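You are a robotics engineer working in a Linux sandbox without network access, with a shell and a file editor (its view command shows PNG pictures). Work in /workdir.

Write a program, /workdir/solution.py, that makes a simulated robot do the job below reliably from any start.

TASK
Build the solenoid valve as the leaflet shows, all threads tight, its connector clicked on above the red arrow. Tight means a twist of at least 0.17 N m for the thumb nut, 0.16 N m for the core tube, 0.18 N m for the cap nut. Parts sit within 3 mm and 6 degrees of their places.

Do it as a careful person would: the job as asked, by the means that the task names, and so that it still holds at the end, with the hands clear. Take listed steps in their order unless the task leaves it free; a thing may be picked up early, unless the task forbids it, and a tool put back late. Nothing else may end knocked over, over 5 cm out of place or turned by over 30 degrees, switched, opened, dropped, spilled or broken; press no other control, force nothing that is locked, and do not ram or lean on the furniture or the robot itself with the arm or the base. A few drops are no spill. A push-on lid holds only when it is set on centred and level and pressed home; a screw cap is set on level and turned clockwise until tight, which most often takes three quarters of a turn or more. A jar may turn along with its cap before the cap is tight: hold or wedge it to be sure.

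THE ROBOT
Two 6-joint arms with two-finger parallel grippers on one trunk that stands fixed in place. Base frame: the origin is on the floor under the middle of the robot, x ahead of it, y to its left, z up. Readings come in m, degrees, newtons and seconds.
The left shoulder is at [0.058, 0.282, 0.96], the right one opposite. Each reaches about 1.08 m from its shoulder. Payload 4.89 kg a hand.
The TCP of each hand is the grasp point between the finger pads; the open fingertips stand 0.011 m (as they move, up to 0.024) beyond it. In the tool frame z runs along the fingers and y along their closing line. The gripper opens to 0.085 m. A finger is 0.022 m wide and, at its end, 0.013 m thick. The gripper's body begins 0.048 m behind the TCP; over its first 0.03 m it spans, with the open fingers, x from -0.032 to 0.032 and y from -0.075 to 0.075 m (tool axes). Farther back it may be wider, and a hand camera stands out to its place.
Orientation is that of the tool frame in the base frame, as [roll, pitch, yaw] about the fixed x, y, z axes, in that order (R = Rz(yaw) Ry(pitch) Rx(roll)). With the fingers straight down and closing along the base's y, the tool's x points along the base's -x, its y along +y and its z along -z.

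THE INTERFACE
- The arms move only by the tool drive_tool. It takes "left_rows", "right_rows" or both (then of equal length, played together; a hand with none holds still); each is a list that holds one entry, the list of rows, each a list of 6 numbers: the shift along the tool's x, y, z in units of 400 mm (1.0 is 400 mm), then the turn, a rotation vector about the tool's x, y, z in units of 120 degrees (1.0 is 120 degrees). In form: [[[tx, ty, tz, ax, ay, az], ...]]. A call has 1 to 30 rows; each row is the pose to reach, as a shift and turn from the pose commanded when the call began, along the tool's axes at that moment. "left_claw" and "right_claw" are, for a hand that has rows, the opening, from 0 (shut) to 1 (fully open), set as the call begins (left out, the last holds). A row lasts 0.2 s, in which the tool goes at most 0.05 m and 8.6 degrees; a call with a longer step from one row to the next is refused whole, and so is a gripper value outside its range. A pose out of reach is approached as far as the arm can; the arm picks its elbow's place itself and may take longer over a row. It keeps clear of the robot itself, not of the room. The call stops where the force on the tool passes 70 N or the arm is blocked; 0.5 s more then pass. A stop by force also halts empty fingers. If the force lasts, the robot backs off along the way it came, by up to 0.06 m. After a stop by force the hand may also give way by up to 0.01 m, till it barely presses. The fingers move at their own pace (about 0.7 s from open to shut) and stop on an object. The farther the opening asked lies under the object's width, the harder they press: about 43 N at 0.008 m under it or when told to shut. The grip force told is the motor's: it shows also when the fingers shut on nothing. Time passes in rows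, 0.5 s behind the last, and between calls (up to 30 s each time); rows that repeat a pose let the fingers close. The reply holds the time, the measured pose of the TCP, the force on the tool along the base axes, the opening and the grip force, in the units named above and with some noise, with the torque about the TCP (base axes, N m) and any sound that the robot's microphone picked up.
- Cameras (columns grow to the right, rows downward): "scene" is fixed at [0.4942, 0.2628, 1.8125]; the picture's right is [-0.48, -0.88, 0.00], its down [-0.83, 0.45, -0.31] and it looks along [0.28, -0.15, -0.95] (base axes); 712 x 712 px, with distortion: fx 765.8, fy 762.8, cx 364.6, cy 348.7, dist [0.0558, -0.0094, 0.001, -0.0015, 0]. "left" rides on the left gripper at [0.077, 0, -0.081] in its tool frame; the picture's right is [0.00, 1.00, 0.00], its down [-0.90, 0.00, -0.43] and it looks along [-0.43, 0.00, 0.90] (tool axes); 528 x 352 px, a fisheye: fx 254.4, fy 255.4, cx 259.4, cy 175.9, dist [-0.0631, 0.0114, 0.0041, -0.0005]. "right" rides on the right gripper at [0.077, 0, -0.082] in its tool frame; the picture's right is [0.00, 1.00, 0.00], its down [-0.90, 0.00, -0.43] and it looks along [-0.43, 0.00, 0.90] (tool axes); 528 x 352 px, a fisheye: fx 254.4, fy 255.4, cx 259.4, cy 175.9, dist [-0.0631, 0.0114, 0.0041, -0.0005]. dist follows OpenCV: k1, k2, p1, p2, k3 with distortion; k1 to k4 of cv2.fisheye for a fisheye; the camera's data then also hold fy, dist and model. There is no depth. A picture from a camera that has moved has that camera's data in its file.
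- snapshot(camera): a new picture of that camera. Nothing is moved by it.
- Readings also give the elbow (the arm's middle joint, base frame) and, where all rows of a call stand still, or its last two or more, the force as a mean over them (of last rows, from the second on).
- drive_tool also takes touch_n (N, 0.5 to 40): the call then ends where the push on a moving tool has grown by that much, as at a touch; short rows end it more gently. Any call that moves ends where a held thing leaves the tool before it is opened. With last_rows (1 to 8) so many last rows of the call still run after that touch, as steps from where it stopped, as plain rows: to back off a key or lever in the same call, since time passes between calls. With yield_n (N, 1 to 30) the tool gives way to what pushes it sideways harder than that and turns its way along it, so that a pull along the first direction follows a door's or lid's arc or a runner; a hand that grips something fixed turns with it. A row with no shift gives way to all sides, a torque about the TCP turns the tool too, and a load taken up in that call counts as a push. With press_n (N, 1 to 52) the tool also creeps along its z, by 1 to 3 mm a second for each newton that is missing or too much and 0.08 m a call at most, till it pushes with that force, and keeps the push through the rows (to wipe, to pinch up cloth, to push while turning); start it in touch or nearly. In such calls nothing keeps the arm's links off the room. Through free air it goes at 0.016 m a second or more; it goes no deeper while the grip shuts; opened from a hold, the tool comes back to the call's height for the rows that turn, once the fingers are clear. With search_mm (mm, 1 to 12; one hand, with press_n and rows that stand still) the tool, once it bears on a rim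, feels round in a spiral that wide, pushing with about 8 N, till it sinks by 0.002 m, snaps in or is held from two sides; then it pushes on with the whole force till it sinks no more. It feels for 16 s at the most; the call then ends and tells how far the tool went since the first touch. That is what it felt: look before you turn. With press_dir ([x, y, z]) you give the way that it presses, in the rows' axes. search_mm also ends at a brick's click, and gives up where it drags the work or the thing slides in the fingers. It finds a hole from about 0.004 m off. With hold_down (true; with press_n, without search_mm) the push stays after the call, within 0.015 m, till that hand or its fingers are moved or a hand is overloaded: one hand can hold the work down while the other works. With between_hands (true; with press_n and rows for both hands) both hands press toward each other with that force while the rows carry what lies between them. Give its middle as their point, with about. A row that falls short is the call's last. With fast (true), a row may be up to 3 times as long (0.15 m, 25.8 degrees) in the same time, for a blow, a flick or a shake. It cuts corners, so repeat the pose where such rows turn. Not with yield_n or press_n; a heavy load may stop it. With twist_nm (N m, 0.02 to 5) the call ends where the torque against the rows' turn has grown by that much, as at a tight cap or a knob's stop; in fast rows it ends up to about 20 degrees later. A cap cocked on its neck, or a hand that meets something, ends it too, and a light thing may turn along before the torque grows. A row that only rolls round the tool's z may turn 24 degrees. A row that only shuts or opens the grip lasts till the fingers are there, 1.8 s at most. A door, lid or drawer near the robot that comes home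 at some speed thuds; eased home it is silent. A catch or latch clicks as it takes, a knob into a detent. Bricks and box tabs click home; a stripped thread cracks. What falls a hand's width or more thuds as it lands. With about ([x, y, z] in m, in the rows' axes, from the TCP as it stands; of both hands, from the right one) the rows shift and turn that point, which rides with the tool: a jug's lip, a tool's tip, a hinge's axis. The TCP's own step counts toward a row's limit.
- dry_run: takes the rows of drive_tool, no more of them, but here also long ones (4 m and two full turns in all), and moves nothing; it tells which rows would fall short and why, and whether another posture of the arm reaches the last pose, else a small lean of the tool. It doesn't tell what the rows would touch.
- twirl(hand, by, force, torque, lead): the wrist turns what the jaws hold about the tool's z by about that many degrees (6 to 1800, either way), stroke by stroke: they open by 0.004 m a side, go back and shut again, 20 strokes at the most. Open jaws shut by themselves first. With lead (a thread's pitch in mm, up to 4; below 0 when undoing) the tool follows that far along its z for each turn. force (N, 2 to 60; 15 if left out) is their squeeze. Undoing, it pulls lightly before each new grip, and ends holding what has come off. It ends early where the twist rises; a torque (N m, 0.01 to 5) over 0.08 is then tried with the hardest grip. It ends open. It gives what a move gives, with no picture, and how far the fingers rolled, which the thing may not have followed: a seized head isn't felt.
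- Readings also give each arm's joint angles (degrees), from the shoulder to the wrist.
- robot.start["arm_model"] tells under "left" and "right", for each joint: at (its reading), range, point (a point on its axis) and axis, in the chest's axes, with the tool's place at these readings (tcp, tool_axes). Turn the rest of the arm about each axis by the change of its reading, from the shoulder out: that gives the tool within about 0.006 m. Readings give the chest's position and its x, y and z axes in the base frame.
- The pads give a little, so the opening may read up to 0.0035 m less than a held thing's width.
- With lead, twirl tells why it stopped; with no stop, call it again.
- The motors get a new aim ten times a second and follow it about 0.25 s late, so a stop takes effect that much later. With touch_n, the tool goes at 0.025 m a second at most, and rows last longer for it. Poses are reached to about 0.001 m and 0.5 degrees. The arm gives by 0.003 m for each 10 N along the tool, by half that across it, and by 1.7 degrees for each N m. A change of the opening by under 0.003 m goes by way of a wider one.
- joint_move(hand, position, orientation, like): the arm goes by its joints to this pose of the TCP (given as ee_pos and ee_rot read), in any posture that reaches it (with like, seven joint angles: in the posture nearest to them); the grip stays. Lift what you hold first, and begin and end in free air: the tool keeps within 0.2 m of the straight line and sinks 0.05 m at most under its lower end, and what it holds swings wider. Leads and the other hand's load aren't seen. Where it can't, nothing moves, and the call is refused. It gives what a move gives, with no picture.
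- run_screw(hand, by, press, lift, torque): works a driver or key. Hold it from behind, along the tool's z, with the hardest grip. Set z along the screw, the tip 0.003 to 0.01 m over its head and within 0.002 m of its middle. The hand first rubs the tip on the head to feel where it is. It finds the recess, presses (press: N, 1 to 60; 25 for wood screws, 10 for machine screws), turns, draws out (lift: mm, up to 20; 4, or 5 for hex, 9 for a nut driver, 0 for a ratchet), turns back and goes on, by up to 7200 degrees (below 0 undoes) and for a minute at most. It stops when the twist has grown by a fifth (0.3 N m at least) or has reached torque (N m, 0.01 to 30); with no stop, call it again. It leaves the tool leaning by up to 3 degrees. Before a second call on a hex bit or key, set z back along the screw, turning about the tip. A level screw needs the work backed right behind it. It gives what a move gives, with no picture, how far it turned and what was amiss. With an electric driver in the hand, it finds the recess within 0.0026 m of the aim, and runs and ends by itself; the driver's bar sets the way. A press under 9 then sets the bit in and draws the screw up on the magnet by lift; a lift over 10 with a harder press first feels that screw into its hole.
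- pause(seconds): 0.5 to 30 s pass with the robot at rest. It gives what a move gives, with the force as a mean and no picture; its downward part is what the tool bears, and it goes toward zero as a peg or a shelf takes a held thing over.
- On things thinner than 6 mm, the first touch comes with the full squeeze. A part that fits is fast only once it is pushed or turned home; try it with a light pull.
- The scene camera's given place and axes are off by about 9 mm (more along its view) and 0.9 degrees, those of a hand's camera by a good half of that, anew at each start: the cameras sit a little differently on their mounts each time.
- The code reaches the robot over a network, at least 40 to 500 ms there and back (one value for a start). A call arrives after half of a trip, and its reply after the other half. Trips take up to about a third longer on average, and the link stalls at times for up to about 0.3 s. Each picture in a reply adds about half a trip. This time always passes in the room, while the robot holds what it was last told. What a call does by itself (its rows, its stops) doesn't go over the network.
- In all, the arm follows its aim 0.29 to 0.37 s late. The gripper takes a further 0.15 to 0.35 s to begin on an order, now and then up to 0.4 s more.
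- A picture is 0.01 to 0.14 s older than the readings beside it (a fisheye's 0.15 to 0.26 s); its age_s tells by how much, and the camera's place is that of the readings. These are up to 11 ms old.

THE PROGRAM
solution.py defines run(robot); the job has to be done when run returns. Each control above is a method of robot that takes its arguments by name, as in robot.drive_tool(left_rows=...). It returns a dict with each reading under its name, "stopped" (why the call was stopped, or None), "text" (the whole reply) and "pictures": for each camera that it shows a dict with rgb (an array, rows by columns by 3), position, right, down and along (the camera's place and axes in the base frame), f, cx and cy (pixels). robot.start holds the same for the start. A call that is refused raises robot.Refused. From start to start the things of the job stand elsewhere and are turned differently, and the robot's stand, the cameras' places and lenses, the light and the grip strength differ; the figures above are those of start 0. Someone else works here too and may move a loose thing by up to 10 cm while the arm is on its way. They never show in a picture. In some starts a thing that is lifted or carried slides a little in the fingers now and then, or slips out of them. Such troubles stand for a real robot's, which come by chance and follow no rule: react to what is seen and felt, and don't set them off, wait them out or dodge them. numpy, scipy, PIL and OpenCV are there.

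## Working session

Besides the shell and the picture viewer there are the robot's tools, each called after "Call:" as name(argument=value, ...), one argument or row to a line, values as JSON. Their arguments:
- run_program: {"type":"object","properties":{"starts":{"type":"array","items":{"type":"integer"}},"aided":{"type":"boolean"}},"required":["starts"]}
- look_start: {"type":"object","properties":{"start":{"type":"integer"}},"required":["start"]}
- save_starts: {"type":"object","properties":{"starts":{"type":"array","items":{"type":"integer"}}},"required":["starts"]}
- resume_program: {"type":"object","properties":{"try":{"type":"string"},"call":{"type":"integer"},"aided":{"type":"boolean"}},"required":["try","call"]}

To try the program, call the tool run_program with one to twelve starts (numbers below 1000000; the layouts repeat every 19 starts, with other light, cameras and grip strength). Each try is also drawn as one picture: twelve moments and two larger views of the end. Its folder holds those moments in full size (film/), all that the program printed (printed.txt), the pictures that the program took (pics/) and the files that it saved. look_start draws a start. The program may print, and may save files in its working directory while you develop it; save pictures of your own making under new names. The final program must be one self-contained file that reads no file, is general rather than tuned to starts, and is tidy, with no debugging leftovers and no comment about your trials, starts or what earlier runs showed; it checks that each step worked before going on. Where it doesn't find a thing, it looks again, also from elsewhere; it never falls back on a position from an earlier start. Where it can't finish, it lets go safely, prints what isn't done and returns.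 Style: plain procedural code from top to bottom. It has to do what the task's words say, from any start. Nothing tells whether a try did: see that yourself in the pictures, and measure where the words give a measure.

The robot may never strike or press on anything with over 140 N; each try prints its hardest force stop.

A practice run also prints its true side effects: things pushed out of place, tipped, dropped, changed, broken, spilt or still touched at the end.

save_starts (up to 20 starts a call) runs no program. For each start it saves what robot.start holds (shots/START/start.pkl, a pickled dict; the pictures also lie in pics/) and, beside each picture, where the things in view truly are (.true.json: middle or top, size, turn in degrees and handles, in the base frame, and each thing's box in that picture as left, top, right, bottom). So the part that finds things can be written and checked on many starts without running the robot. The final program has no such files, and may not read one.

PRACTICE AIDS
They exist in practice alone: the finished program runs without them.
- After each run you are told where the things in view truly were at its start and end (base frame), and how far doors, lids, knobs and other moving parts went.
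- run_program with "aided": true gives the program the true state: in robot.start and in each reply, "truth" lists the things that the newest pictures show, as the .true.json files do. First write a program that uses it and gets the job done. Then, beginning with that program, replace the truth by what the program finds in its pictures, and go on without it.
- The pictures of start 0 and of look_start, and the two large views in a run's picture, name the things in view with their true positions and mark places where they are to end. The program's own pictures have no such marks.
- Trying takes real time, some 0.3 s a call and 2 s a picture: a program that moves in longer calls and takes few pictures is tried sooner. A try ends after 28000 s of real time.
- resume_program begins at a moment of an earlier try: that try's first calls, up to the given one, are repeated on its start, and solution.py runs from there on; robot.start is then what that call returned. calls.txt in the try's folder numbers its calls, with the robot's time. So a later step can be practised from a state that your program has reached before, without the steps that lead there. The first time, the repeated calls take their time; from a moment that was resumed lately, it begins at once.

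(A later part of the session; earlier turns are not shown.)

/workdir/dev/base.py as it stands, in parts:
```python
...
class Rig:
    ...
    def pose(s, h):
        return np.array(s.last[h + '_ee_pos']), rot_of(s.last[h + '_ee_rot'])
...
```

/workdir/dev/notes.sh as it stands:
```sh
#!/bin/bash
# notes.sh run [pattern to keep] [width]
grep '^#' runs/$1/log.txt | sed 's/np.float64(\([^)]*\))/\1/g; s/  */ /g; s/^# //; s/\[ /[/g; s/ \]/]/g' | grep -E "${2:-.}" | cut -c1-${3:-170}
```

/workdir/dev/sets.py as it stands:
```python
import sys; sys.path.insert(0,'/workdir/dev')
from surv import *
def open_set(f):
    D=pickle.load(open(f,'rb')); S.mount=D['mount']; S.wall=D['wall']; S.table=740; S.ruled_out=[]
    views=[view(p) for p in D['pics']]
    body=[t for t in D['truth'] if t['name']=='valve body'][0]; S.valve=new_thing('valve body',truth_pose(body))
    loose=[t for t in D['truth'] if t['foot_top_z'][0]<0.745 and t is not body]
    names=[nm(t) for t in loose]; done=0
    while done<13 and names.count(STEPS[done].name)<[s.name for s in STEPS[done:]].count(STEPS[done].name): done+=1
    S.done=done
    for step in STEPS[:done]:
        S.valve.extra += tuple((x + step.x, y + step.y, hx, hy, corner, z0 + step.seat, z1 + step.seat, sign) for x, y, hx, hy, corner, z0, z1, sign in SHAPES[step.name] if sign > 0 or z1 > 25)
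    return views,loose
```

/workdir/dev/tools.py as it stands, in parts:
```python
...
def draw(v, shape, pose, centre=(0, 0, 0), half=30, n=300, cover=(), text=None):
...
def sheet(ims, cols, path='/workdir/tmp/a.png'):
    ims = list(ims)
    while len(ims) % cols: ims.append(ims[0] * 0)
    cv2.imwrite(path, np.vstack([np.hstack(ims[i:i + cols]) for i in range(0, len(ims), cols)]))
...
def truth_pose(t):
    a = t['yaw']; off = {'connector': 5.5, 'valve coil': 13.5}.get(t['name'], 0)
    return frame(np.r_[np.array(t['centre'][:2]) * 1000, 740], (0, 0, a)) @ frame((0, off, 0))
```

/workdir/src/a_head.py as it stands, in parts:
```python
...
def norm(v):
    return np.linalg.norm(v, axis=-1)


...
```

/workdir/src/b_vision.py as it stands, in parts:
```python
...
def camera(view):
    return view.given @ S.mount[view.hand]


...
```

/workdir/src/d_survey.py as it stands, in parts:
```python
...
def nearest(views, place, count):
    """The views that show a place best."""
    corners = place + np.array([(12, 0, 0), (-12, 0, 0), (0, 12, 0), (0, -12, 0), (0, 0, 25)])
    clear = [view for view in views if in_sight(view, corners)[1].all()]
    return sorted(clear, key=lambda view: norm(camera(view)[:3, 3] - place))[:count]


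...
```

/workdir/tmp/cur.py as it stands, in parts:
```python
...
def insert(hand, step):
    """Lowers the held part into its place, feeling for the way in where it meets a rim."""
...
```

```bash
cd /workdir; cat dev/surv.py dev/tools.py dev/showscore.py dev/base.py dev/plan_test.py; cat dev/mock.py
```

```text
"""Pulls the sweeps out of recorded tries."""
import sys; sys.path.insert(0,'/workdir/dev')
from tools import *
import replay, re
def note(*a): pass
def snaps(run):
    R = replay.records(run); out = {}; last = R[0][2]
    for i, (n, k, r) in enumerate(R):
        if n == 'snapshot':
            h = k['camera']; S.last = last
            out[i] = dict(r['pictures'][h], cam=h, tool=tool(h), gap=gap(h), truth=r.get('truth'), n=i)
        elif 't' in r: last = r
    return out
def view(p):
    p = dict(p); p['rgb'] = cv2.imdecode(p['rgb'], 1); return V(p)
def notes(run, word):
    return [(int(m.group(1)), m.group(2)) for m in (re.match(r'# \[(\d+) \d+s\] (.*)', l) for l in open('/workdir/runs/%s/log.txt' % run)) if m and m.group(2).startswith(word)]
def bird(views):
    ground = np.float32(GROUND + (0, 0, S.table)); tot = np.zeros(GROUND.shape[:2] + (3,)); w = 1e-6
    for v in views:
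        uv, ok = in_sight(v, ground); ray = camera(v)[:3, 3] - ground; k = ok * (ray[..., 2] / norm(ray)) ** 12
        tot += sample(v.rgb, uv) * k[..., None]; w = w + k
    return np.uint8(tot / w[..., None])[..., ::-1]
import sys, glob, json, os, pickle, time
sys.path.insert(0, '/workdir/dev')
from load import *
def source(*names):
    return ''.join(open(f).read() for f in sorted(glob.glob('/workdir/src/*.py')) if not names or os.path.basename(f)[0] in names)
exec(compile(source(), 'sol', 'exec'), globals())
np.set_printoptions(precision=2, suppress=True, linewidth=200)
NOM = np.eye(4); NOM[:3, :3] = np.array([[0, 1, 0], [-.9022, 0, -.4313], [-.4313, 0, .9022]]).T; NOM[:3, 3] = [77.2, 0, -81.5]
S.mount = {h: np.eye(4) for h in HANDS}; S.table = 740; S.wall = -600
def V(pic):
    tool = pic.get('tool')
    if tool is None:
        G = np.eye(4); G[:3, :3] = np.array([pic['right'], pic['down'], pic['along']]).T; G[:3, 3] = np.array(pic['position']) * 1000; tool = G @ inv(NOM)
    v = make_view(pic['cam'], pic, tool, pic.get('gap', 85))
    v.pic = pic
    return v
def draw(v, shape, pose, centre=(0, 0, 0), half=30, n=300, cover=(), text=None):
    T = inv(camera(v)); c = apply(T @ pose, np.array(centre, float)); d = c / norm(c)
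    r = np.cross([0, 1, 0], d); r /= norm(r); dn = np.cross(d, r); r, dn = -r, -dn
    g = np.linspace(-half, half, n)
    im = sample(v.rgb, pixels(v, c + g[None, :, None] * r + g[:, None, None] * dn), cv2.INTER_CUBIC).clip(0, 255)
    im = (255 * (im / 255) ** 0.7).astype(np.uint8)[..., ::-1].copy()
    if shape:
        Q = apply(T, model_edges(v, shape, pose, 1.8, cover)[0])
        Q = Q * (norm(c) / (Q @ d))[:, None] - c
        for a, b in zip(Q @ r, Q @ dn): cv2.circle(im, (int(((a + half) / 2 / half * (n - 1)) * 16), int(((b + half) / 2 / half * (n - 1)) * 16)), 12, (0, 0, 255), -1, cv2.LINE_AA, 4)
    if text: cv2.putText(im, text, (2, 12), 0, 0.42, (0, 255, 255), 1, cv2.LINE_AA)
    return im
def sheet(ims, cols, path='/workdir/tmp/a.png'):
    ims = list(ims)
    while len(ims) % cols: ims.append(ims[0] * 0)
    cv2.imwrite(path, np.vstack([np.hstack(ims[i:i + cols]) for i in range(0, len(ims), cols)]))
def views_of(run):
    out = []
    with open(glob.glob('/workdir/runs/%s*/views.pkl' % run)[0], 'rb') as f:
        while True:
            try: p = pickle.load(f)
            except EOFError: return out
            p['rgb'] = cv2.imdecode(p['rgb'], 1); out.append(p)
def nm(t): return t['name'].replace('valve bonnet', 'bonnet').replace('valve coil', 'coil')
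def truth_pose(t):
    a = t['yaw']; off = {'connector': 5.5, 'valve coil': 13.5}.get(t['name'], 0)
    return frame(np.r_[np.array(t['centre'][:2]) * 1000, 740], (0, 0, a)) @ frame((0, off, 0))
import pickle,glob,sys,numpy as np
T={};F={};X={}
for f in sorted(glob.glob('/workdir/tmp/score/*%s*'%(sys.argv[1] if len(sys.argv)>1 else ''))):
    out,loose=pickle.load(open(f,'rb')); got={}
    for o in out:
        for n,sc in o['sc'].items():
            if n==o['true']: k=id(o['truth']); got[k]=max(got.get(k,0),sc[0][0] if o['truth']['tilt']<10 else max(s[0] for s in sc))
            elif o['true']: X.setdefault(n,[]).append((round(max(s[0] for s in sc),2),o['true']))
            else: F.setdefault(n,[]).append((round(max(s[0] for s in sc),2),int(np.argmax([s[0] for s in sc])),int(o['place'][0]),int(o['place'][1]),f[-13:-4]))
    for t in loose: T.setdefault(t['name'].replace('valve ',''),[]).append((round(got.get(id(t),-1),2),f[-13:-4]))
for n in T:
    print('%-12s'%n,'true med %.2f'%np.median([t[0] for t in T[n]]),'low',sorted(T[n])[:3],'\n      other',sorted(X.get(n,[]))[::-1][:3],'false',sorted(F.get(n,[]))[::-1][:2])
import math, time, pickle
import numpy as np
import cv2
from scipy.spatial.transform import Rotation as Rot

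def rot_of(rpy):
    return Rot.from_euler('xyz', rpy, degrees=True).as_matrix()

def down(yaw=0.0, lean=0.0):
    """Fingers down; yaw about the vertical; lean about the closing line."""
    return (Rot.from_euler('z', yaw, degrees=True) * Rot.from_euler('y', 180 + lean, degrees=True)).as_matrix()

class Rig:
    def __init__(s, robot):
        s.r = robot; s.last = robot.start
    def pose(s, h):
        return np.array(s.last[h + '_ee_pos']), rot_of(s.last[h + '_ee_rot'])
    def rows(s, h, p, R, step=0.045, turn=8.0, hold=0):
        p0, R0 = s.pose(h)
        d = R0.T @ (np.asarray(p) - p0)
        w = Rot.from_matrix(R0.T @ R).as_rotvec(degrees=True)
        n = max(1, math.ceil(np.linalg.norm(d) / step), math.ceil(np.linalg.norm(w) / turn))
        rows = [list(d * k / n / 0.4) + list(w * k / n / 120) for k in range(1, n + 1)]
        return [[float(v) for v in r] for r in rows + [rows[-1]] * hold]
    def go(s, h, p, R, claw=None, step=0.045, hold=0, **kw):
        while True:
            rows = s.rows(h, p, R, step=step, hold=hold)
            a = {h + '_rows': [rows[:30]]}
            if claw is not None: a[h + '_claw'] = claw
            s.last = s.r.drive_tool(**a, **kw)
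            if len(rows) <= 30 or s.last['stopped']: return s.last
    def snap(s, cam):
        pic = s.r.snapshot(camera=cam)['pictures'][cam]
        if cam != 'scene':
            pic['tcp'], pic['R'] = s.pose(cam); pic['gap'] = s.last[cam + '_finger_gap']
        pic['cam'] = cam
        return pic
import sys; sys.path.insert(0, '/workdir/dev')
from tools import *
EDGE=[-606,-550,-703,-603,-591,-587,-706,-600,-700,-685,-602,-654,-560,-556,-646,-604,-697,-565,-542]
def note(*a): print('   ', *a)
def setup(k):
    st = pickle.load(open('/workdir/shots/%d/start.pkl' % k, 'rb')); T = json.load(open('/workdir/shots/%d/pics/000_scene.true.json' % k))['things']
    S.wall = EDGE[k] - 55
    chest = np.array(st['chest position'])
    things = [new_thing(nm(t), truth_pose(t)) for t in T if nm(t) in SHAPES]
    vars(S).update(last=st, table=740, done=0, things=things, ruled_out=[], sighted={}, level=dict.fromkeys(HANDS, 740), disturbed=False,
        valve=[t for t in things if t.name == 'valve body'][0], held=dict.fromkeys(HANDS),
        shoulder={h: 1000 * (chest + st['arm_model'][h]['point'][0]) for h in HANDS},
        clutter=np.float32(np.clip(1.9 * (GROUND[..., 0] - 1120), 0, 280)), area=cv2.boundingRect(np.float32([t.pose[:2, 3] for t in things])))
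if __name__ == '__main__':
  for k in map(int, sys.argv[1:]):
    setup(k); t0 = time.time(); out = []
    for step in STEPS:
        hands = builders(step, S.valve.pose)
        parts = [t for t in S.things if t.name == step.name]
        if not parts: out.append(step.name + ' MISSING'); continue
        part = parts[0]
        plan = plan_build(part, step, hands)
        if not hands: out.append(step.name + ' NOBUILDER')
        elif not plan:
            try: h, a, b = plan_restage(part, hands); out.append('%s restage %s lean %d by %.0f' % (step.name, h[0], a[4], apart(a, b)))
            except Trouble as e: out.append(step.name + ' FAIL')
        S.things = [t for t in S.things if t is not part]
    print(k, '%.1fs' % (time.time() - t0), '; '.join(out))
"""A crude stand-in for the robot, to shake out logic errors."""
import sys, json, pickle, time, math, cv2, numpy as np, traceback
sys.path.insert(0, '/workdir/dev')
import replay
from scipy.spatial.transform import Rotation
from types import SimpleNamespace as NS
COL = {'valve body': (200, 160, 70), 'strainer': (190, 190, 185), 'diaphragm': (35, 35, 35), 'large spring': (170, 170, 175), 'bonnet': (205, 165, 75), 'thumb nut': (180, 180, 185),
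       'plunger': (160, 160, 170), 'small spring': (170, 170, 175), 'core tube': (200, 190, 150), 'coil': (40, 40, 45), 'coil ring': (50, 50, 50), 'cap nut': (190, 60, 50), 'connector': (45, 45, 45)}
EDGE=[-606,-550,-703,-603,-591,-587,-706,-600,-700,-685,-602,-654,-560,-556,-646,-604,-697,-565,-542]
NOM = np.eye(4); NOM[:3, :3] = np.array([[0, 1, 0], [-.9022, 0, -.4313], [-.4313, 0, .9022]]).T; NOM[:3, 3] = [77.2, 0, -81.5]
class Mock:
    class Refused(Exception): pass
    def __init__(self, G, k, seed=0):
        self.G = g = NS(**G); self.edge = EDGE[k]; self.rng = np.random.default_rng(seed + k)
        st = pickle.load(open('/workdir/shots/%d/start.pkl' % k, 'rb')); T = json.load(open('/workdir/shots/%d/pics/000_scene.true.json' % k))['things']
        self.things = []
        for t in T:
            n = t['name'].replace('valve bonnet', 'bonnet').replace('valve coil', 'coil')
            if n in g.SHAPES:
                self.things.append(NS(name=n, built=None, pose=g.frame(np.r_[np.array(t['centre'][:2]) * 1000, 740], (0, 0, t['yaw'])) @ g.frame((0, {'connector': 5.5, 'coil': 13.5}.get(n, 0), 0))))
        self.valve = [t for t in self.things if t.name == 'valve body'][0]
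        self.tool = {}; self.yaw = {}; self.gap = {}; self.held = {}; self.t = 0; self.st = st; self.events = {}; self.hook = None; self.carries = 0
        self.mount = {h: g.frame(self.rng.normal(0, 2.5, 3), self.rng.normal(0, 0.3, 3)) for h in g.HANDS}
        for h in g.HANDS:
            P = g.frame(np.array(st[h + '_ee_pos']) * 1000); P[:3, :3] = Rotation.from_euler('xyz', st[h + '_ee_rot'], degrees=True).as_matrix()
            self.tool[h] = P; self.yaw[h] = math.degrees(math.atan2(-P[0, 1], P[1, 1])); self.gap[h] = 85.; self.held[h] = None
        self.start = dict(st, **self.reply())
    def say(self, *a):
        key = ' '.join(map(str, a[:3]))
        if self.events.get(key, -99) < self.t - 20: print('   MOCK [%d]' % getattr(getattr(self.G.S, 'robot', None), 'n', 0), *a)
        self.events[key] = self.t
    def reply(self, stopped=None, text=''):
        r = {'t': round(self.t, 1), 'stopped': stopped, 'text': text + ('\nstopped: ' + stopped if stopped else ''), 'pictures': {}}
        for h, P in self.tool.items():
            r.update({h + '_ee_pos': np.round(P[:3, 3] / 1000, 4).tolist(), h + '_ee_rot': np.round(Rotation.from_matrix(P[:3, :3]).as_euler('xyz', degrees=True), 1).tolist(), h + '_finger_gap': self.gap[h] / 1000, h + '_finger_force': 0,
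                      h + '_contact_force': [0, 0, 0], h + '_wrist_torque': [0, 0, 0], h + '_joint angles': [0] * 6 + [self.yaw[h] * (1 if h == 'left' else -1)]})
        return r
    def settle(self, part):
        g = self.G; part.built = None
        rel = g.inv(self.valve.pose) @ part.pose
        for s in g.STEPS:
            if s.name == part.name and g.apart(rel[:3, 3], (s.x, s.y)) < 2.5 and rel[2, 3] < s.stop + 3 and g.tilt_of(rel) < 5:
                part.built = s; part.pose = self.valve.pose @ g.frame((s.x, s.y, s.stop if s.tips else s.seat), (0, 0, g.yaw_of(rel))); part.rel = g.inv(self.valve.pose) @ part.pose
                return
        mid = g.apply(part.pose, g.cloud(g.SHAPES[part.name], 3)); drop = mid[:, 2].min() - 740; mid = mid.mean(0)
        if drop > 3: self.say('dropped', part.name, 'by %.0f' % drop)
        tilt = g.tilt_of(part.pose); rest = min(g.rest_poses(part.name), key=lambda p: abs(g.tilt_of(p) - tilt))
        if g.tilt_of(rest) < 5: part.pose = g.frame(np.r_[mid[:2], 740], (0, 0, g.yaw_of(part.pose))) @ g.frame(-np.r_[g.cloud(g.SHAPES[part.name], 3).mean(0)[:2], 0])
        else: part.pose = g.frame(np.r_[mid[:2], 740], (0, 0, math.degrees(math.atan2(part.pose[1, 2], part.pose[0, 2]) - math.atan2(rest[1, 2], rest[0, 2])))) @ rest
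    def claw(self, h, want):
        g = self.G
        if want > self.gap[h]:
            if self.held[h]: part, self.held[h] = self.held[h][0], None; self.settle(part)
            self.gap[h] = want; return
        if self.held[h]: return
        best = None
        for t in self.things:
            P = g.apply(g.inv(self.tool[h]) @ t.pose, g.cloud(g.SHAPES[t.name], 1.0)); tip = g.tip_reach(max(want, 10))
            P = P[(abs(P[:, 0]) < 11) & (P[:, 2] < tip) & (P[:, 2] > tip - 37) & (abs(P[:, 1]) < self.gap[h] / 2)]
            if len(P) and np.ptp(P[:, 1]) > want and (best is None or np.ptp(P[:, 1]) > best[0]): best = (np.ptp(P[:, 1]), t, (P[:, 1].max() + P[:, 1].min()) / 2)
        if best:
            w, t, y = best; rel = g.frame((0, -y, 0)) @ g.inv(self.tool[h]) @ t.pose; self.held[h] = (t, rel); self.gap[h] = w - 0.2; t.built = None; t.pose = self.tool[h] @ rel; self.carries += 1
        else: self.gap[h] = want
    def blocked(self, h, P):
        g = self.G
        if self.held[h]:
            part, rel = self.held[h]; pose = P @ rel; loc = g.inv(self.valve.pose) @ pose
            if g.apply(pose, g.cloud(g.SHAPES[part.name], 3))[:, 2].min() < 739: return True
            for s in g.STEPS:
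                if s.name == part.name and g.apart(loc[:3, 3], (s.x, s.y)) < 4 and loc[2, 3] < s.stop - 0.8: return True
    def check(self, h):
        g = self.G; P = self.tool[h]
        pts = g.apply(P, g.cloud(g.hand_shape(self.gap[h] + 0.6), 4))
        if pts[:, 2].min() < 739.5: self.say('hand', h, 'in table')
        if ((pts[:, 0] > 1120 + (pts[:, 2] - 740) / 1.9) & (pts[:, 2] < 1005)).any(): self.say('hand', h, 'in leaflet')
        if self.held[h]: load = g.apply(self.held[h][0].pose, g.cloud(g.SHAPES[self.held[h][0].name], 3))
        for t in self.things:
            if self.held[h] and t is self.held[h][0]: continue
            if g.norm(t.pose[:3, 3] - P[:3, 3]) < 260:
                if g.inside(g.SHAPES[t.name], g.apply(g.inv(t.pose), pts), 0.8).any(): self.say('hand', h, 'hits ' + t.name)
                if self.held[h] and not t.built and t is not self.valve and g.inside(g.SHAPES[t.name], g.apply(g.inv(t.pose), load), 0.5).any(): self.say('load', h, 'hits ' + t.name)
        other = self.tool[g.HANDS[h == 'left']]
        if g.apart(other[:3, 3], P[:3, 3]) < 200: self.say('hands', 'near', 'each other')
    def drive_tool(self, **kw):
        g = self.G; stopped = None; text = ''
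        for h in g.HANDS:
            if h + '_rows' not in kw: continue
            rows = kw[h + '_rows'][0]; assert 1 <= len(rows) <= 30, len(rows)
            Ts = [np.eye(4)] + [g.frame(np.array(r[:3]) * 400, np.array(r[3:]) * 120) for r in rows]
            for a, b in zip(Ts, Ts[1:]):
                d = g.inv(a) @ b; rv = Rotation.from_matrix(d[:3, :3]).as_rotvec(degrees=True)
                if g.norm(d[:3, 3]) > 50 or g.norm(rv) > (24 if g.norm(rv[:2]) < 0.01 and g.norm(d[:3, 3]) < 0.01 else 8.6): raise self.Refused('step too long %s %s' % (d[:3, 3], rv))
            if h + '_claw' in kw: self.claw(h, kw[h + '_claw'] * 85)
            P0 = self.tool[h].copy(); self.t += 0.7 + 0.2 * len(rows)
            if 'press_n' in kw:
                if self.held[h] and self.held[h][0].name == 'connector' and kw['press_n'] > 12:
                    text = 'heard: snap'; part, rel = self.held[h]; self.tool[h][2, 3] -= part.pose[2, 3] - 740 - 86.6; part.pose = self.tool[h] @ rel
                continue
            for a, b in zip(Ts, Ts[1:]):
                d = g.inv(a) @ b; n = max(1, math.ceil(g.norm(d[:3, 3]) / (0.5 if 'touch_n' in kw else 12)))
                for i in range(1, n + 1):
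                    P = P0 @ a @ g.frame(d[:3, 3] * i / n, Rotation.from_matrix(d[:3, :3]).as_rotvec(degrees=True) * i / n)
                    if P[2, 3] < self.tool[h][2, 3] - 0.1 and self.blocked(h, P):
                        stopped = 'the force on the tool changed by as much as was asked'
                        if 'touch_n' not in kw: self.say('crash', h, '')
                        break
                    yaw = self.yaw[h] + g.wrap(math.degrees(math.atan2(-P[0, 1], P[1, 1])) - self.yaw[h])
                    lean = math.degrees(math.atan2(-P[2, 0], -P[2, 2]))
                    if hasattr(g.S, 'shoulder') and g.wrist_joints(h, np.r_[P[:3, 3], yaw, lean], -3) is None: self.say('out of reach', h, '', P[:3, 3], yaw, lean)
                    self.tool[h] = P; self.yaw[h] = yaw
                    if self.held[h]:
                        self.held[h][0].pose = P @ self.held[h][1]
                        for t in self.things:
                            if t.built: t.pose = self.valve.pose @ t.rel
                    if 'touch_n' not in kw or i == n: self.check(h)
                if stopped: break
                if self.hook and self.held[h]:
                    stopped = self.hook(self, h)
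                    if stopped: break
            if len(rows) > 1 and not stopped and g.norm(Ts[-1][:2, 3]) > 0.01: self.tool[h][:2, 3] += self.rng.normal(0, 0.2, 2)
        return self.reply(stopped, text)
    def twirl(self, hand, by, lead=0, torque=0, force=15):
        g = self.G; self.t += 30; P = self.tool[hand]
        for t in self.things:
            if t.built and t.built.tips and g.apart(t.pose[:3, 3], P[:3, 3]) < 3 and abs(P[2, 3] - 24 - 740 - t.built.tips) < 6:
                d = min(by / 360 * lead if by > 0 else by / 360 * abs(lead), t.pose[2, 3] - 740 - t.built.seat); t.pose[2, 3] -= d; t.rel[2, 3] -= d; P[2, 3] -= d; self.gap[hand] = g.grip_width(t) + 12
                r = self.reply('the twist at the wrist rose to the torque asked for' if t.pose[2, 3] - 740 - t.built.seat < 0.01 else None); r['fingers rolled'] = d * 360
                return r
        self.gap[hand] = 0.2
        return self.reply('the grip shut on nothing')
    def pause(self, seconds): self.t += seconds; return self.reply()
    def snapshot(self, camera):
        g = self.G; h = camera; self.t += 0.3; given = self.tool[h] @ NOM; eye = given @ self.mount[h]; E = g.inv(eye); K = 2
        v = NS(dist=np.array([-0.0631, 0.0114, 0.0041, -0.0005]), focal=np.array([254.4, 255.4]) * K, centre=(np.array([259.4, 175.9]) + 0.5) * K - 0.5)
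        if not hasattr(Mock, 'rays'):
            u = np.stack(np.meshgrid(np.arange(528.), np.arange(352.)), -1); d = (u - (259.4, 175.9)) / (254.4, 255.4); r = g.norm(d) + 1e-9; a = r.copy(); k = v.dist
            for _ in range(8): a = r / (1 + a ** 2 * (k[0] + a ** 2 * (k[1] + a ** 2 * (k[2] + a ** 2 * k[3]))))
            Mock.rays = np.dstack([d / r[..., None] * np.sin(a)[..., None], np.cos(a)])
        R = Mock.rays @ eye[:3, :3].T; s = (740 - eye[2, 3]) / np.minimum(R[..., 2], -1e-3); X = eye[:3, 3] + R * s[..., None]
        img = np.where(((X[..., 0] > 570) & (X[..., 0] < 1120) & (X[..., 1] < 680) & (X[..., 1] > self.edge))[..., None], np.uint8([70, 125, 100]), np.uint8([190, 170, 150])); img = cv2.resize(img, None, fx=K, fy=K)
        def poly(P, col):
            Q = g.apply(E, P)
            if (Q[:, 2] > 0.3 * g.norm(Q)).all(): cv2.fillConvexPoly(img, cv2.convexHull(np.int32(g.pixels(v, Q) * 16)), [float(c) for c in np.clip(col, 0, 255)], shift=4)
        def paint(shape, pose, col):
            e = g.apply(g.inv(pose), eye[:3, 3]); up = e[2] > max(p[6] for p in shape) / 2
            for i, p in sorted(enumerate(shape), key=lambda ip: (ip[1][6] + 0.1 * (ip[1][7] < 0) - 0.0001 * math.dist(ip[1][:2], e[:2])) * (1 if up else -1)):
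                rim = g.outline(p, 2)[0]; ends = [g.apply(pose, np.c_[rim, np.full(len(rim), z)]) for z in p[5:7]]
                if p[7] > 0: poly(np.vstack(ends), np.array(col) * (0.6 + 0.07 * i) - 5)
                if e[2] > p[6] or e[2] < p[5]: poly(ends[int(e[2] > p[6])], (np.array(col) * (1 + 0.1 * (i % 2)) + 25) * (1 if p[7] > 0 else 0.35))
        for t in sorted(self.things, key=lambda t: -g.apart((self.valve if t.built else t).pose[:3, 3], eye[:3, 3]) + (t.built.seat / 1000 if t.built else 0) + 1000 * any(x and x[0] is t for x in self.held.values())):
            if t.built and t.built.name in ('strainer',) and any(o.built and o.name == 'diaphragm' for o in self.things): continue
            paint(g.SHAPES[t.name], t.pose, COL[t.name])
            if t is self.valve and g.apply(g.inv(t.pose), eye[:3, 3])[1] < -20: poly(g.apply(t.pose, np.array([(-8, -33, 7.5), (8, -33, 7.5), (0, -46, 7.5)])), (200, 30, 30))
        for side in (-1, 1):
            tip = g.tip_reach(self.gap[h]); b = g.box(11, 6.5, 1, tip - 40, tip, 0, side * (self.gap[h] / 2 + 6.5)); rim = g.outline(b, 3)[0]
            poly(g.apply(self.tool[h], np.vstack([np.c_[rim, np.full(len(rim), z)] for z in b[5:7]])), (30, 30, 30))
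        img = cv2.GaussianBlur(cv2.resize(img, None, fx=1 / K, fy=1 / K, interpolation=cv2.INTER_AREA), (0, 0), 0.5)
        r = self.reply(); r['pictures'] = {h: dict(rgb=img, position=given[:3, 3] / 1000, right=given[:3, 0], down=given[:3, 1], along=given[:3, 2], f=254.4, fy=255.4, cx=259.4, cy=175.9, dist=v.dist)}
        r['truth'] = [dict(name={'bonnet': 'valve bonnet', 'coil': 'valve coil'}.get(t.name, t.name), centre=g.apply(t.pose, np.array([0, -{'connector': 5.5, 'coil': 13.5}.get(t.name, 0), 0])) / 1000, yaw=g.yaw_of(t.pose), tilt=g.tilt_of(t.pose), foot_top_z=[t.pose[2, 3] / 1000]) for t in self.things]
        return r
def trial(k, show=('TROUBLE', 'drag'), hook=None, prepare=None, seed=0):
    G = replay.load(); m = Mock(G, k, seed); m.hook = hook; t0 = time.time()
    if prepare: prepare(m)
    G['OUT'] = lambda a, text: (show is None or a[0] in show or ' restage ' in text) and print('  [%d]' % G['S'].robot.n, text)
    try: G['_run'](G['Spy'](m, False))
    except BaseException: print(traceback.format_exc()[-1200:])
    print('layout', k, 'built', sum(bool(t.built) for t in m.things), 'calls', G['S'].robot.n, 't %.0f' % m.t, 'cpu %.0f' % (time.time() - t0), flush=True)
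    return G, m
if __name__ == '__main__':
    for k in sys.argv[1:]:
        if k != '-v': trial(int(k), None if '-v' in sys.argv else ('TROUBLE', 'drag'))
```

View /workdir/start0/pics/000_scene.png

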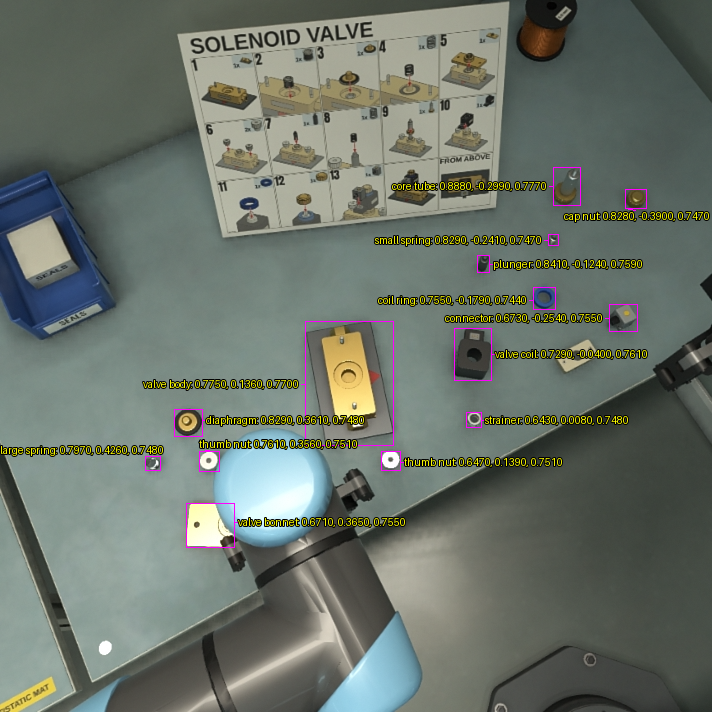

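```bash
cd /workdir; cat > tmp/x.py <<'E'
import sys; sys.path.insert(0,'/workdir/dev')
from sets import *
ims=[]
for f in ['015_start0_0006','015_start13_0006','015_start16_0006','015_start2_0006']:
    views,loose=open_set('/workdir/tmp/set/%s.pkl'%f)
    for name in ('strainer','large spring','small spring'):
        t=[t for t in loose if nm(t)==name][0]; pose=truth_pose(t)
        vs=nearest(views,pose[:3,3],3)
        while len(vs)<3: vs.append(vs[0])
        for v in vs: ims.append(draw(v,None,pose,(0,0,8),22,130,text='%.0f'%norm(camera(v)[:3,3]-pose[:3,3])))
sheet(ims,9)
E
OMP_NUM_THREADS=1 python3 tmp/x.py
```

```text
(no output)
```

View /workdir/tmp/a.png

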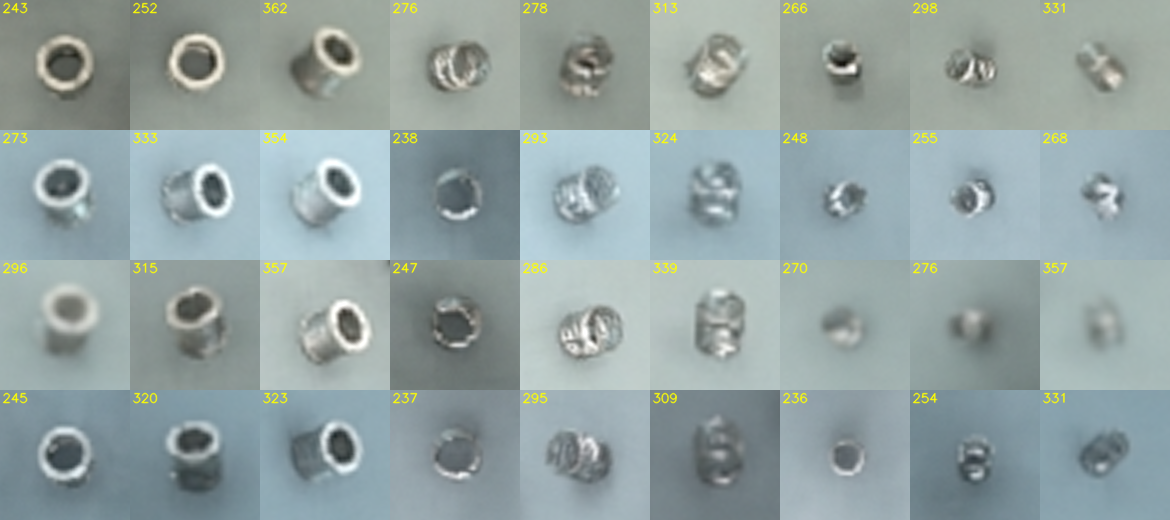

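```bash
cd /workdir; dev/notes.sh 015_start0 'down|searched|hold|valve |inspected|TROUBLE|held|screwed|found' 170 | head -90
```

```text
[33 63s] seen valve body 0.6 [775.44 134.79 740.] 163 0 <true [775. 136. 740.] yaw -17 tilt 0>
[67 149s] seen valve body 0.6 [775.2 135.41 739.93] -17 0 <true [775. 136. 740.] yaw -17 tilt 0>
[73 192s] found strainer [642.76 7.55 739.15] 0.0 0 <true [643. 8. 740.] yaw -50 tilt 0>
[76 199s] held strainer [0.14 0. 35.85] 17.8 42.4 
[78 203s] hold strainer slid -1.1 yaw 0.0 sup 0.34 0.43 <true [775. 136. 792.] yaw -59 tilt 0>
[78 203s] valve [-0.07 0.12] yaw -0.20 sup 0.71 
[84 212s] down strainer aimed [-0.35 -0.2] at [-0.26 -0.76] over stop 4.2 [-0.5 -0.4 0.3] 
[85 222s] searched [-0.54 1.57] over stop 0.2 [0.38 0.69 6.64] stopped in row 12 (left hand): it sank and bears again, or is held from two sides; the commanded pose is no
[91 230s] inspected strainer [-1.46 1.24 0.48] tilt 4.2 yaw 0.1 [0.73 0.54 0.49 0.2 0.19 0.2] <true [775. 137. 756.] yaw -57 tilt 0>
[95 236s] found diaphragm [828.98 360.96 739.15] -0.0 0 <true [829. 361. 740.] yaw -73 tilt 0>
[99 244s] held diaphragm [-0.75 0. 31.04] 12.1 35.7 
[101 248s] hold diaphragm slid -0.7 yaw 0.0 sup 0.65 0.67 <true [778. 135. 793.] yaw -52 tilt 1>
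[101 248s] valve [-0.22 -0.14] yaw 0.33 sup 0.70 
[105 255s] down diaphragm aimed [0.15 -0.13] at [0.15 -0.03] over stop 0.1 [0.3 0.4 1.4] 
[111 264s] inspected diaphragm [-0.22 -0.26 0.81] tilt 0.7 yaw -0.0 [0.81 0.79 0.66 0.31 0.14 0.01] <true [775. 135. 774.] yaw -52 tilt 0>
[115 272s] found large spring [796.26 425.59 739.15] -0.0 0 <true [797. 426. 740.] yaw -179 tilt 0>
[118 278s] held large spring [-0.58 0. 27.35] 16.5 28.5 
[120 283s] hold large spring slid -2.7 yaw 0.0 sup 0.16 0.37 <true [775. 135. 805.] yaw 161 tilt 0>
[120 283s] valve [0.06 0.24] yaw -0.24 sup 0.75 
[122 287s] down large spring aimed [0.31 0.17] at [0.41 -0.13] over stop 12.8 [-1.3 0.3 -1.6] 
[123 305s] searched [-0.04 0.26] over stop 1.0 [-0.89 0.43 6.5] None 
[130 315s] inspected large spring [0.53 -0.69 0.99] tilt 1.1 yaw -0.0 [0.3 0.49 0.33 0.09 0.07 0.03] <true [775. 134. 779.] yaw 159 tilt 0>
[134 322s] found bonnet [670.16 363.78 739.15] -118.9 0 <true [671. 365. 740.] yaw 61 tilt 0>
[138 331s] held bonnet [0.01 0. 32.85] 35.9 39.6 
[140 336s] hold bonnet slid 5.7 yaw 2.1 sup 0.15 0.49 <true [776. 136. 808.] yaw 165 tilt 0>
[140 336s] valve [0.55 0.26] yaw -0.37 sup 0.78 
[148 349s] down bonnet aimed [-0.3 -0.16] at [0.3 0.04] over stop -0.1 [1.1 0.8 -5.3] 
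[153 358s] inspected bonnet [-0.53 -0.69 0.94] tilt 0.2 yaw -0.2 [0.62 0.63 0.62 0.26 0.21 0.16] <true [775. 135. 780.] yaw 163 tilt 0>
[157 365s] found thumb nut [646.41 138.33 739.15] -0.0 0 <true [647. 139. 740.] yaw -143 tilt 0>
[160 372s] held thumb nut [0.78 0. 35.44] 24.4 34.5 
[162 376s] hold thumb nut slid -0.1 yaw -0.0 sup 0.50 0.50 <true [822. 122. 812.] yaw -143 tilt 0>
[162 376s] valve [-0.84 -0.73] yaw 0.37 sup 0.58 
[165 381s] down thumb nut aimed [-0.15 -0.16] at [-0.35 0.14] over stop 0.0 [-1.4 0.2 0.6] 
[183 598s] screwed thumb nut 2167.0 the twist at the wrist rose to the torque asked for 
[188 606s] inspected thumb nut [-0.12 -0.06 0.9] tilt 1.7 yaw 0.0 [0.61 0.61 0.59 0.24 0.22 0.01] <true [821. 122. 788.] yaw -165 tilt 0>
[192 612s] found thumb nut [760.89 355.5 739.15] 0.0 0 <true [761. 356. 740.] yaw 53 tilt 0>
[195 618s] held thumb nut [0.17 0. 34.25] 25.1 38.3 
[197 623s] hold thumb nut slid -1.2 yaw 0.0 sup 0.46 0.56 <true [729. 150. 812.] yaw 53 tilt 1>
[197 623s] valve [0.25 -0.08] yaw -0.05 sup 0.60 
[202 630s] down thumb nut aimed [-0. -0.3] at [-0.18 0.52] over stop -0.0 [0.3 1. 1.3] 
[222 848s] screwed thumb nut 2187.0 the twist at the wrist rose to the torque asked for 
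[226 854s] inspected thumb nut [0.06 0.29 1.31] tilt 0.5 yaw -0.0 [0.59 0.59 0.59 0.14 0.09 0.04] <true [729. 150. 788.] yaw 29 tilt 0>
[239 892s] found plunger [841.57 -124.25 740.7] -0.0 0 <true [841. -124. 740.] yaw -3 tilt 0>
[242 898s] held plunger [-0.63 0. 35.7] 14.1 34.3 
[243 903s] TROUBLE plunger the right hand was stopped: stopped in row 20 (right hand): the held thing left the tool; the commanded pose is now the measured one 
[274 963s] seen valve body 0.48 [775.36 134.75 739.93] -17 0 <true [775. 136. 740.] yaw -17 tilt 0>
[287 1025s] found plunger [798.75 45.56 739.15] -0.0 0 <true [799. 46. 740.] yaw -13 tilt 0>
[291 1034s] held plunger [-0.22 0. 36.24] 14.2 33.8 
[293 1037s] hold plunger slid -0.7 yaw 0.0 sup 0.35 0.38 <true [776. 134. 821.] yaw -23 tilt 1>
[293 1037s] valve [0.14 0.13] yaw -0.42 sup 0.66 
[297 1044s] down plunger aimed [-0.06 -0.23] at [-0.46 -0.13] over stop 0.1 [-0.2 0.2 0.4] 
[302 1051s] inspected plunger [-0.88 -0.29 0.7] tilt 1.3 yaw 0.0 [0.58 0.58 0.4 0.25 0.22 0.19] <true [775. 135. 802.] yaw -23 tilt 0>
[302 1051s] TROUBLE small spring no way to take hold of the small spring 
[332 1111s] seen valve body 0.61 [775.24 135.16 739.93] 163 0 <true [775. 136. 740.] yaw -17 tilt 0>
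[337 1150s] found small spring [828.73 -240.86 740.7] -0.0 0 <true [829. -241. 740.] yaw 36 tilt 0>
[341 1159s] held small spring [0.61 0. 25.8] 11.7 30.6 
[343 1166s] set down small spring 0.27 
[358 1203s] found small spring [820.69 -20.67 739.15] 0.0 0 <true [820. -20. 740.] yaw 25 tilt 0>
[361 1209s] held small spring [0.46 0. 26.15] 11.5 30.1 
[363 1214s] hold small spring slid -1.6 yaw 0.0 sup 0.30 0.49 <true [775. 136. 854.] yaw 14 tilt 0>
[363 1214s] valve [0.37 -0.08] yaw -0.03 sup 0.67 
[366 1219s] down small spring aimed [-0.17 -0.31] at [-0.27 -0.31] over stop 1.6 [-0.4 0.3 0.9] 
[367 1236s] searched [2.39 -1.47] over stop 1.8 [-0.07 -0.04 6.93] None 
[368 1253s] searched [5.1 -0.85] over stop 1.8 [-0.77 0.59 7.05] None 
[370 1255s] hold small spring slid 0.3 yaw 0.0 sup 0.45 0.46 <true [779. 135. 848.] yaw 10 tilt 2>
[370 1255s] valve [0.06 -0.54] yaw 0.08 sup 0.70 
[376 1265s] down small spring aimed [-0.3 -0.35] at [0.3 0.35] over stop 1.4 [0.4 -0.2 0.5] 
[381 1273s] inspected small spring [0.4 -0.15 0.67] tilt 0.7 yaw 0.0 [0.49 0.5 0.3 0.2 0.19 -0.] <true [774. 136. 834.] yaw 9 tilt 0>
[386 1290s] found core tube [887.17 -299.12 740.7] -0.0 0 <true [888. -299. 740.] yaw 84 tilt 0>
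[389 1300s] held core tube [0.25 0. 48.4] 18.9 34.2 
[390 1306s] TROUBLE core tube the right hand fell short of its aim 
[393 1314s] set down core tube 18.11 
[425 1377s] seen valve body 0.57 [774.98 135.03 739.93] 163 0 <true [775. 136. 740.] yaw -17 tilt 0>
[430 1417s] found core tube [880.01 -299.2 740.7] -0.0 0 <true [880. -300. 740.] yaw 125 tilt 0>
[433 1429s] held core tube [0.74 0. 48.8] 18.4 34.0 
[435 1436s] set down core tube 0.39 
[449 1474s] found core tube [819.03 -0.65 739.15] -0.0 0 <true [819. 0. 740.] yaw 126 tilt 0>
[453 1484s] held core tube [-0.25 0. 48.64] 18.6 34.0 
[455 1488s] hold core tube slid -1.1 yaw -0.0 sup 0.29 0.39 <true [774. 136. 861.] yaw 116 tilt 1>
[455 1488s] valve [0.02 -0.37] yaw 0.11 sup 0.68 
[459 1498s] down core tube aimed [0.42 0.12] at [-0.37 -0.29] over stop 0.0 [-0.3 -0.7 -0.4] 
[466 1631s] screwed core tube 1410.0 the twist at the wrist rose to the torque asked for 
[470 1637s] inspected core tube [-0.66 -0.71 1.26] tilt 0.1 yaw 0.0 [0.57 0.57 0.52 0.37 0.26 0.22] <true [775. 135. 802.] yaw 124 tilt 0>
[474 1644s] found coil [717.93 -32.71 739.15] 53.2 0 <true [718. -32. 740.] yaw 53 tilt 0>
[477 1654s] TROUBLE coil the fingers met something at the coil 
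[507 1712s] seen valve body 0.47 [775.25 134.76 739.93] 163 0 <true [775. 136. 740.] yaw -17 tilt 0>
[520 1779s] found coil [717.94 -32.63 739.15] 53.4 0 <true [718. -32. 740.] yaw 53 tilt 0>
[522 1789s] TROUBLE coil the fingers met something at the coil 
[552 1847s] seen valve body 0.62 [775.14 135.13 739.93] -17 0 <true [775. 136. 740.] yaw -17 tilt 0>
[565 1913s] found coil [718.13 -32.45 739.15] 53.2 0 <true [718. -32. 740.] yaw 53 tilt 0>
```

```bash
cd /workdir; for r in 015_start2 015_start16 015_start13; do echo == $r; dev/notes.sh $r 'down|searched|hold|valve |inspected|TROUBLE|held|screwed' 170 | head -24; done
```

```text
== 015_start2
[33 62s] seen valve body 0.54 [766.51 -103.75 740.] 85 0 <true [766. -104. 740.] yaw -94 tilt 0>
[67 144s] seen valve body 0.53 [765.11 -104.06 741.38] 87 0 <true [766. -104. 740.] yaw -94 tilt 0>
[75 192s] held strainer [-0.29 0. 34.3] 18.2 22.9 
[77 197s] hold strainer slid -0.5 yaw 0.0 sup 0.45 0.48 <true [765. -105. 794.] yaw -155 tilt 1>
[77 197s] valve [-0.15 0.33] yaw 0.04 sup 0.70 
[80 202s] down strainer aimed [0.28 0.07] at [1.18 0.37] over stop 4.9 [0.1 -0.1 1.3] 
[81 210s] searched [-2.02 2.1] over stop 1.5 [-0.28 0.45 6.45] stopped in row 12 (left hand): it sank and bears again, or is held from two sides; the commanded pose is no
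[82 218s] searched [-2.14 -0.04] over stop 1.5 [-0.94 0.27 6.9] stopped in row 12 (left hand): it sank and bears again, or is held from two sides; the commanded pose is n
[84 219s] hold strainer slid 11.0 yaw 0.0 sup 0.34 0.46 <true [766. -105. 785.] yaw -156 tilt 7>
[84 219s] valve [0.03 0.3] yaw 0.07 sup 0.73 
[91 229s] down strainer aimed [-0.3 0.12] at [-0.3 -0.18] over stop -2.7 [0.5 -0.3 0.7] 
[97 238s] inspected strainer [-0.42 -2.09 2.49] tilt 3.2 yaw -0.0 [0.26 0.24 0.28 0.22 0.13 0.03] <true [765. -103. 763.] yaw -154 tilt 37>
[107 262s] held diaphragm [-0.3 0. 32.83] 12.2 18.8 
[109 265s] hold diaphragm slid -0.2 yaw 0.0 sup 0.74 0.74 <true [766. -103. 792.] yaw 107 tilt 1>
[109 265s] valve [-0.06 -0.22] yaw -0.13 sup 0.72 
[114 273s] down diaphragm aimed [0.3 0.08] at [-0.1 -0.52] over stop 0.0 [-0.6 0.5 1.1] 
[120 281s] inspected diaphragm [0.94 -0.94 1.63] tilt 1.8 yaw -0.0 [0.81 0.75 0.71 0.48 0.19 0.13] <true [766. -105. 774.] yaw 107 tilt 0>
[120 281s] TROUBLE large spring no way to take hold of the large spring 
[151 345s] seen valve body 0.59 [766.14 -103.92 741.38] 86 0 <true [766. -104. 740.] yaw -94 tilt 0>
[151 345s] TROUBLE large spring no way to take hold of the large spring 
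[182 437s] seen valve body 0.65 [765.05 -104.48 741.38] -94 0 <true [766. -104. 740.] yaw -94 tilt 0>
[182 437s] TROUBLE large spring no way to take hold of the large spring 
[212 524s] seen valve body 0.62 [765.61 -104.93 741.38] -95 0 <true [766. -104. 740.] yaw -94 tilt 0>
[212 524s] TROUBLE large spring no way to take hold of the large spring 
== 015_start16
[33 65s] seen valve body 0.59 [715.24 -53.21 740.] -142 0 <true [716. -51. 740.] yaw 38 tilt 0>
[97 214s] seen valve body 0.65 [716.02 -52.22 740.2] -142 0 <true [716. -51. 740.] yaw 38 tilt 0>
[101 250s] TROUBLE strainer the strainer is not where it seemed to be 
[132 314s] seen valve body 0.61 [715.3 -51.64 740.2] 38 0 <true [716. -51. 740.] yaw 38 tilt 0>
[142 370s] held strainer [12.64 0. 35.07] 17.9 24.2 
[144 375s] set down strainer 1.34 
[151 391s] TROUBLE strainer the thumb nut is not where it was 
[211 515s] seen valve body 0.66 [716. -52.37 740.2] 38 0 <true [716. -51. 740.] yaw 38 tilt 0>
[211 515s] TROUBLE strainer no way to take hold of the strainer 
[302 742s] seen valve body 0.67 [715.97 -52.38 740.2] 38 0 <true [716. -51. 740.] yaw 38 tilt 0>
[302 742s] TROUBLE strainer the red arrow is not to be seen 
[363 904s] seen valve body 0.65 [716.47 -53.09 740.2] -142 0 <true [716. -51. 740.] yaw 38 tilt 0>
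[363 904s] TROUBLE strainer no way to take hold of the strainer 
== 015_start13
[33 63s] seen valve body 0.44 [1258.79 -373.04 740.] 16 0 <true [883. -17. 740.] yaw 179 tilt 0>
[34 78s] TROUBLE strainer no free way for the left hand 
[63 131s] seen valve body 0.54 [896.98 -13.86 740.] 179 0 <true [883. -17. 740.] yaw 179 tilt 0>
[97 214s] TROUBLE strainer the pictures of the valve body disagree 
[128 281s] seen valve body 0.64 [883.45 -17.03 740.] 179 0 <true [883. -17. 740.] yaw 179 tilt 0>
[162 364s] seen valve body 0.54 [883.83 -16.91 736.22] 179 0 <true [883. -17. 740.] yaw 179 tilt 0>
[165 401s] held valve body [-6.62 0. 29.71] 56.1 37.7 
[189 468s] held valve body [-1.06 0. 40.14] 56.1 37.4 
[200 491s] TROUBLE strainer no way to take hold of the strainer 
[230 549s] seen valve body 0.45 [838.4 -13.65 736.22] -23 0 <true [838. -16. 740.] yaw 157 tilt 0>
[230 549s] TROUBLE strainer no way to take hold of the strainer 
[261 638s] seen valve body 0.35 [841.53 -14.38 736.22] 158 0 <true [838. -16. 740.] yaw 157 tilt 0>
[261 638s] TROUBLE strainer the red arrow is not to be seen 
```

```bash
cd /workdir; ls runs/011_start4 runs/011_start23 runs/012_start0 runs/010_start4; for r in 010_start4 011_start4 011_start23 012_start0 012_start1 012_start3 012_start4; do echo == $r; tail -n 12 runs/$r/printed.txt | cut -c1-260; done
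```

```text
runs/010_start4:
calls.txt
film
film.png
log.txt
pics
printed.txt
solution.py
views.pkl

runs/011_start23:
calls.txt
film
film.png
log.txt
pics
printed.txt
solution.py
views.pkl

runs/011_start4:
calls.txt
film
film.png
log.txt
pics
printed.txt
solution.py
views.pkl

runs/012_start0:
calls.txt
film
film.png
log.txt
pics
printed.txt
solution.py
t3.pkl
== 010_start4
[3342 5204s] moved {'name': 'plunger', 'centre': [0.631, 0.112, 0.747], 'size': [0.014, 0.014, 0.039], 'yaw': -89.0, 'tilt': 90, 'foot_top_z': [0.739, 0.755]}
[3342 5204s] pick plunger left
[3349 5214s] moved {'name': 'plunger', 'centre': [0.631, 0.112, 0.747], 'size': [0.014, 0.014, 0.039], 'yaw': -89.0, 'tilt': 90, 'foot_top_z': [0.739, 0.755]}
[3349 5214s] pick plunger left
[3356 5224s] moved {'name': 'plunger', 'centre': [0.631, 0.112, 0.747], 'size': [0.014, 0.014, 0.039], 'yaw': -89.0, 'tilt': 90, 'foot_top_z': [0.739, 0.755]}
[3356 5224s] pick plunger left
[3363 5234s] moved {'name': 'plunger', 'centre': [0.631, 0.112, 0.747], 'size': [0.014, 0.014, 0.039], 'yaw': -89.0, 'tilt': 90, 'foot_top_z': [0.739, 0.755]}
[3363 5234s] pick plunger left
[3370 5251s] moved {'name': 'plunger', 'centre': [0.631, 0.112, 0.747], 'size': [0.014, 0.014, 0.039], 'yaw': -89.0, 'tilt': 90, 'foot_top_z': [0.739, 0.755]}
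[3370 5251s] pick plunger left
[3377 5297s] moved {'name': 'plunger', 'centre': [0.631, 0.112, 0.747], 'size': [0.014, 0.014, 0.039], 'yaw': -89.0, 'tilt': 90, 'foot_top_z': [0.739, 0.755]}
[3377 5297s] pick plunger left
== 011_start4
[560 1117s] pick connector right
[567 1130s] found [ 641.75 -321.95  739.49] -103.66460784022156 0.6438443691128837
[577 1142s]   centre [1.14, 0.55, 0.55, 0.87, 0.66, 1.02, 0.57, 0.57]
[578 1145s] held [ 0.11  0.   38.51] 25.9
[584 1156s] hover
[593 1165s]   centre [1.07, 0.66, 1.43, 0.38, 0.31, 0.98, 0.85, 0.67]
[594 1166s]   down [-0.16  0.62 92.01] [-1.3 -0.8 -1.1] True
[596 1169s]   press 8 [-0.17  0.48 90.61] [-3.7  -2.69  6.59] []
[597 1171s]   press 15 [ 0.29  0.38 87.01] [-4.25 -2.98 12.11] ['heard: snap']
[598 1173s]   press 25 [ 0.57  0.5  86.81] [-5.3  -3.88 23.53] []
[602 1179s] placed connector
[{'name': 'valve body', 'centre': [0.767, 0.079, 0.77], 'size': [0.17, 0.096, 0.06], 'yaw': 85.0, 'tilt': 0, 'foot_top_z': [0.74, 0.8]}, {'name': 'connector', 'centre': [0.808, 0.076, 0.842], 'size': [0.026, 0.033, 0.03], 'yaw': 85.0, 'tilt': 0, 'foot_top_z': 
== 011_start23
[526 1051s] pick connector right
[532 1061s] found [ 641.5  -320.97  740.18] -103.79496189548902 0.6119309227891693
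[541 1075s]   centre [0.62, 0.62, 0.44, 0.37, 0.37, 0.65, 0.32, 0.24]
[542 1078s] held [-0.13  0.   39.22] 26.0
[548 1090s] hover
[557 1101s]   centre [1.1, 0.58, 0.31, 0.31, 0.86, 0.45, 0.6, 0.68]
[558 1102s]   down [-0.03  0.57 93.2 ] [ 1.3 -1.2 -0.1] True
[560 1105s]   press 8 [-0.08  0.23 92.  ] [1.86 0.34 6.43] []
[561 1108s]   press 15 [ 0.06  0.2  89.2 ] [ 1.    0.19 12.4 ] ['heard: snap']
[562 1110s]   press 25 [ 0.13  0.3  89.1 ] [ 0.47 -0.88 23.08] []
[566 1117s] placed connector
[{'name': 'valve body', 'centre': [0.767, 0.079, 0.77], 'size': [0.17, 0.096, 0.06], 'yaw': 84.0, 'tilt': 0, 'foot_top_z': [0.74, 0.8]}, {'name': 'connector', 'centre': [0.808, 0.076, 0.844], 'size': [0.026, 0.033, 0.03], 'yaw': 84.0, 'tilt': 0, 'foot_top_z': 
== 012_start0
== 012_start1
== 012_start3
== 012_start4
```

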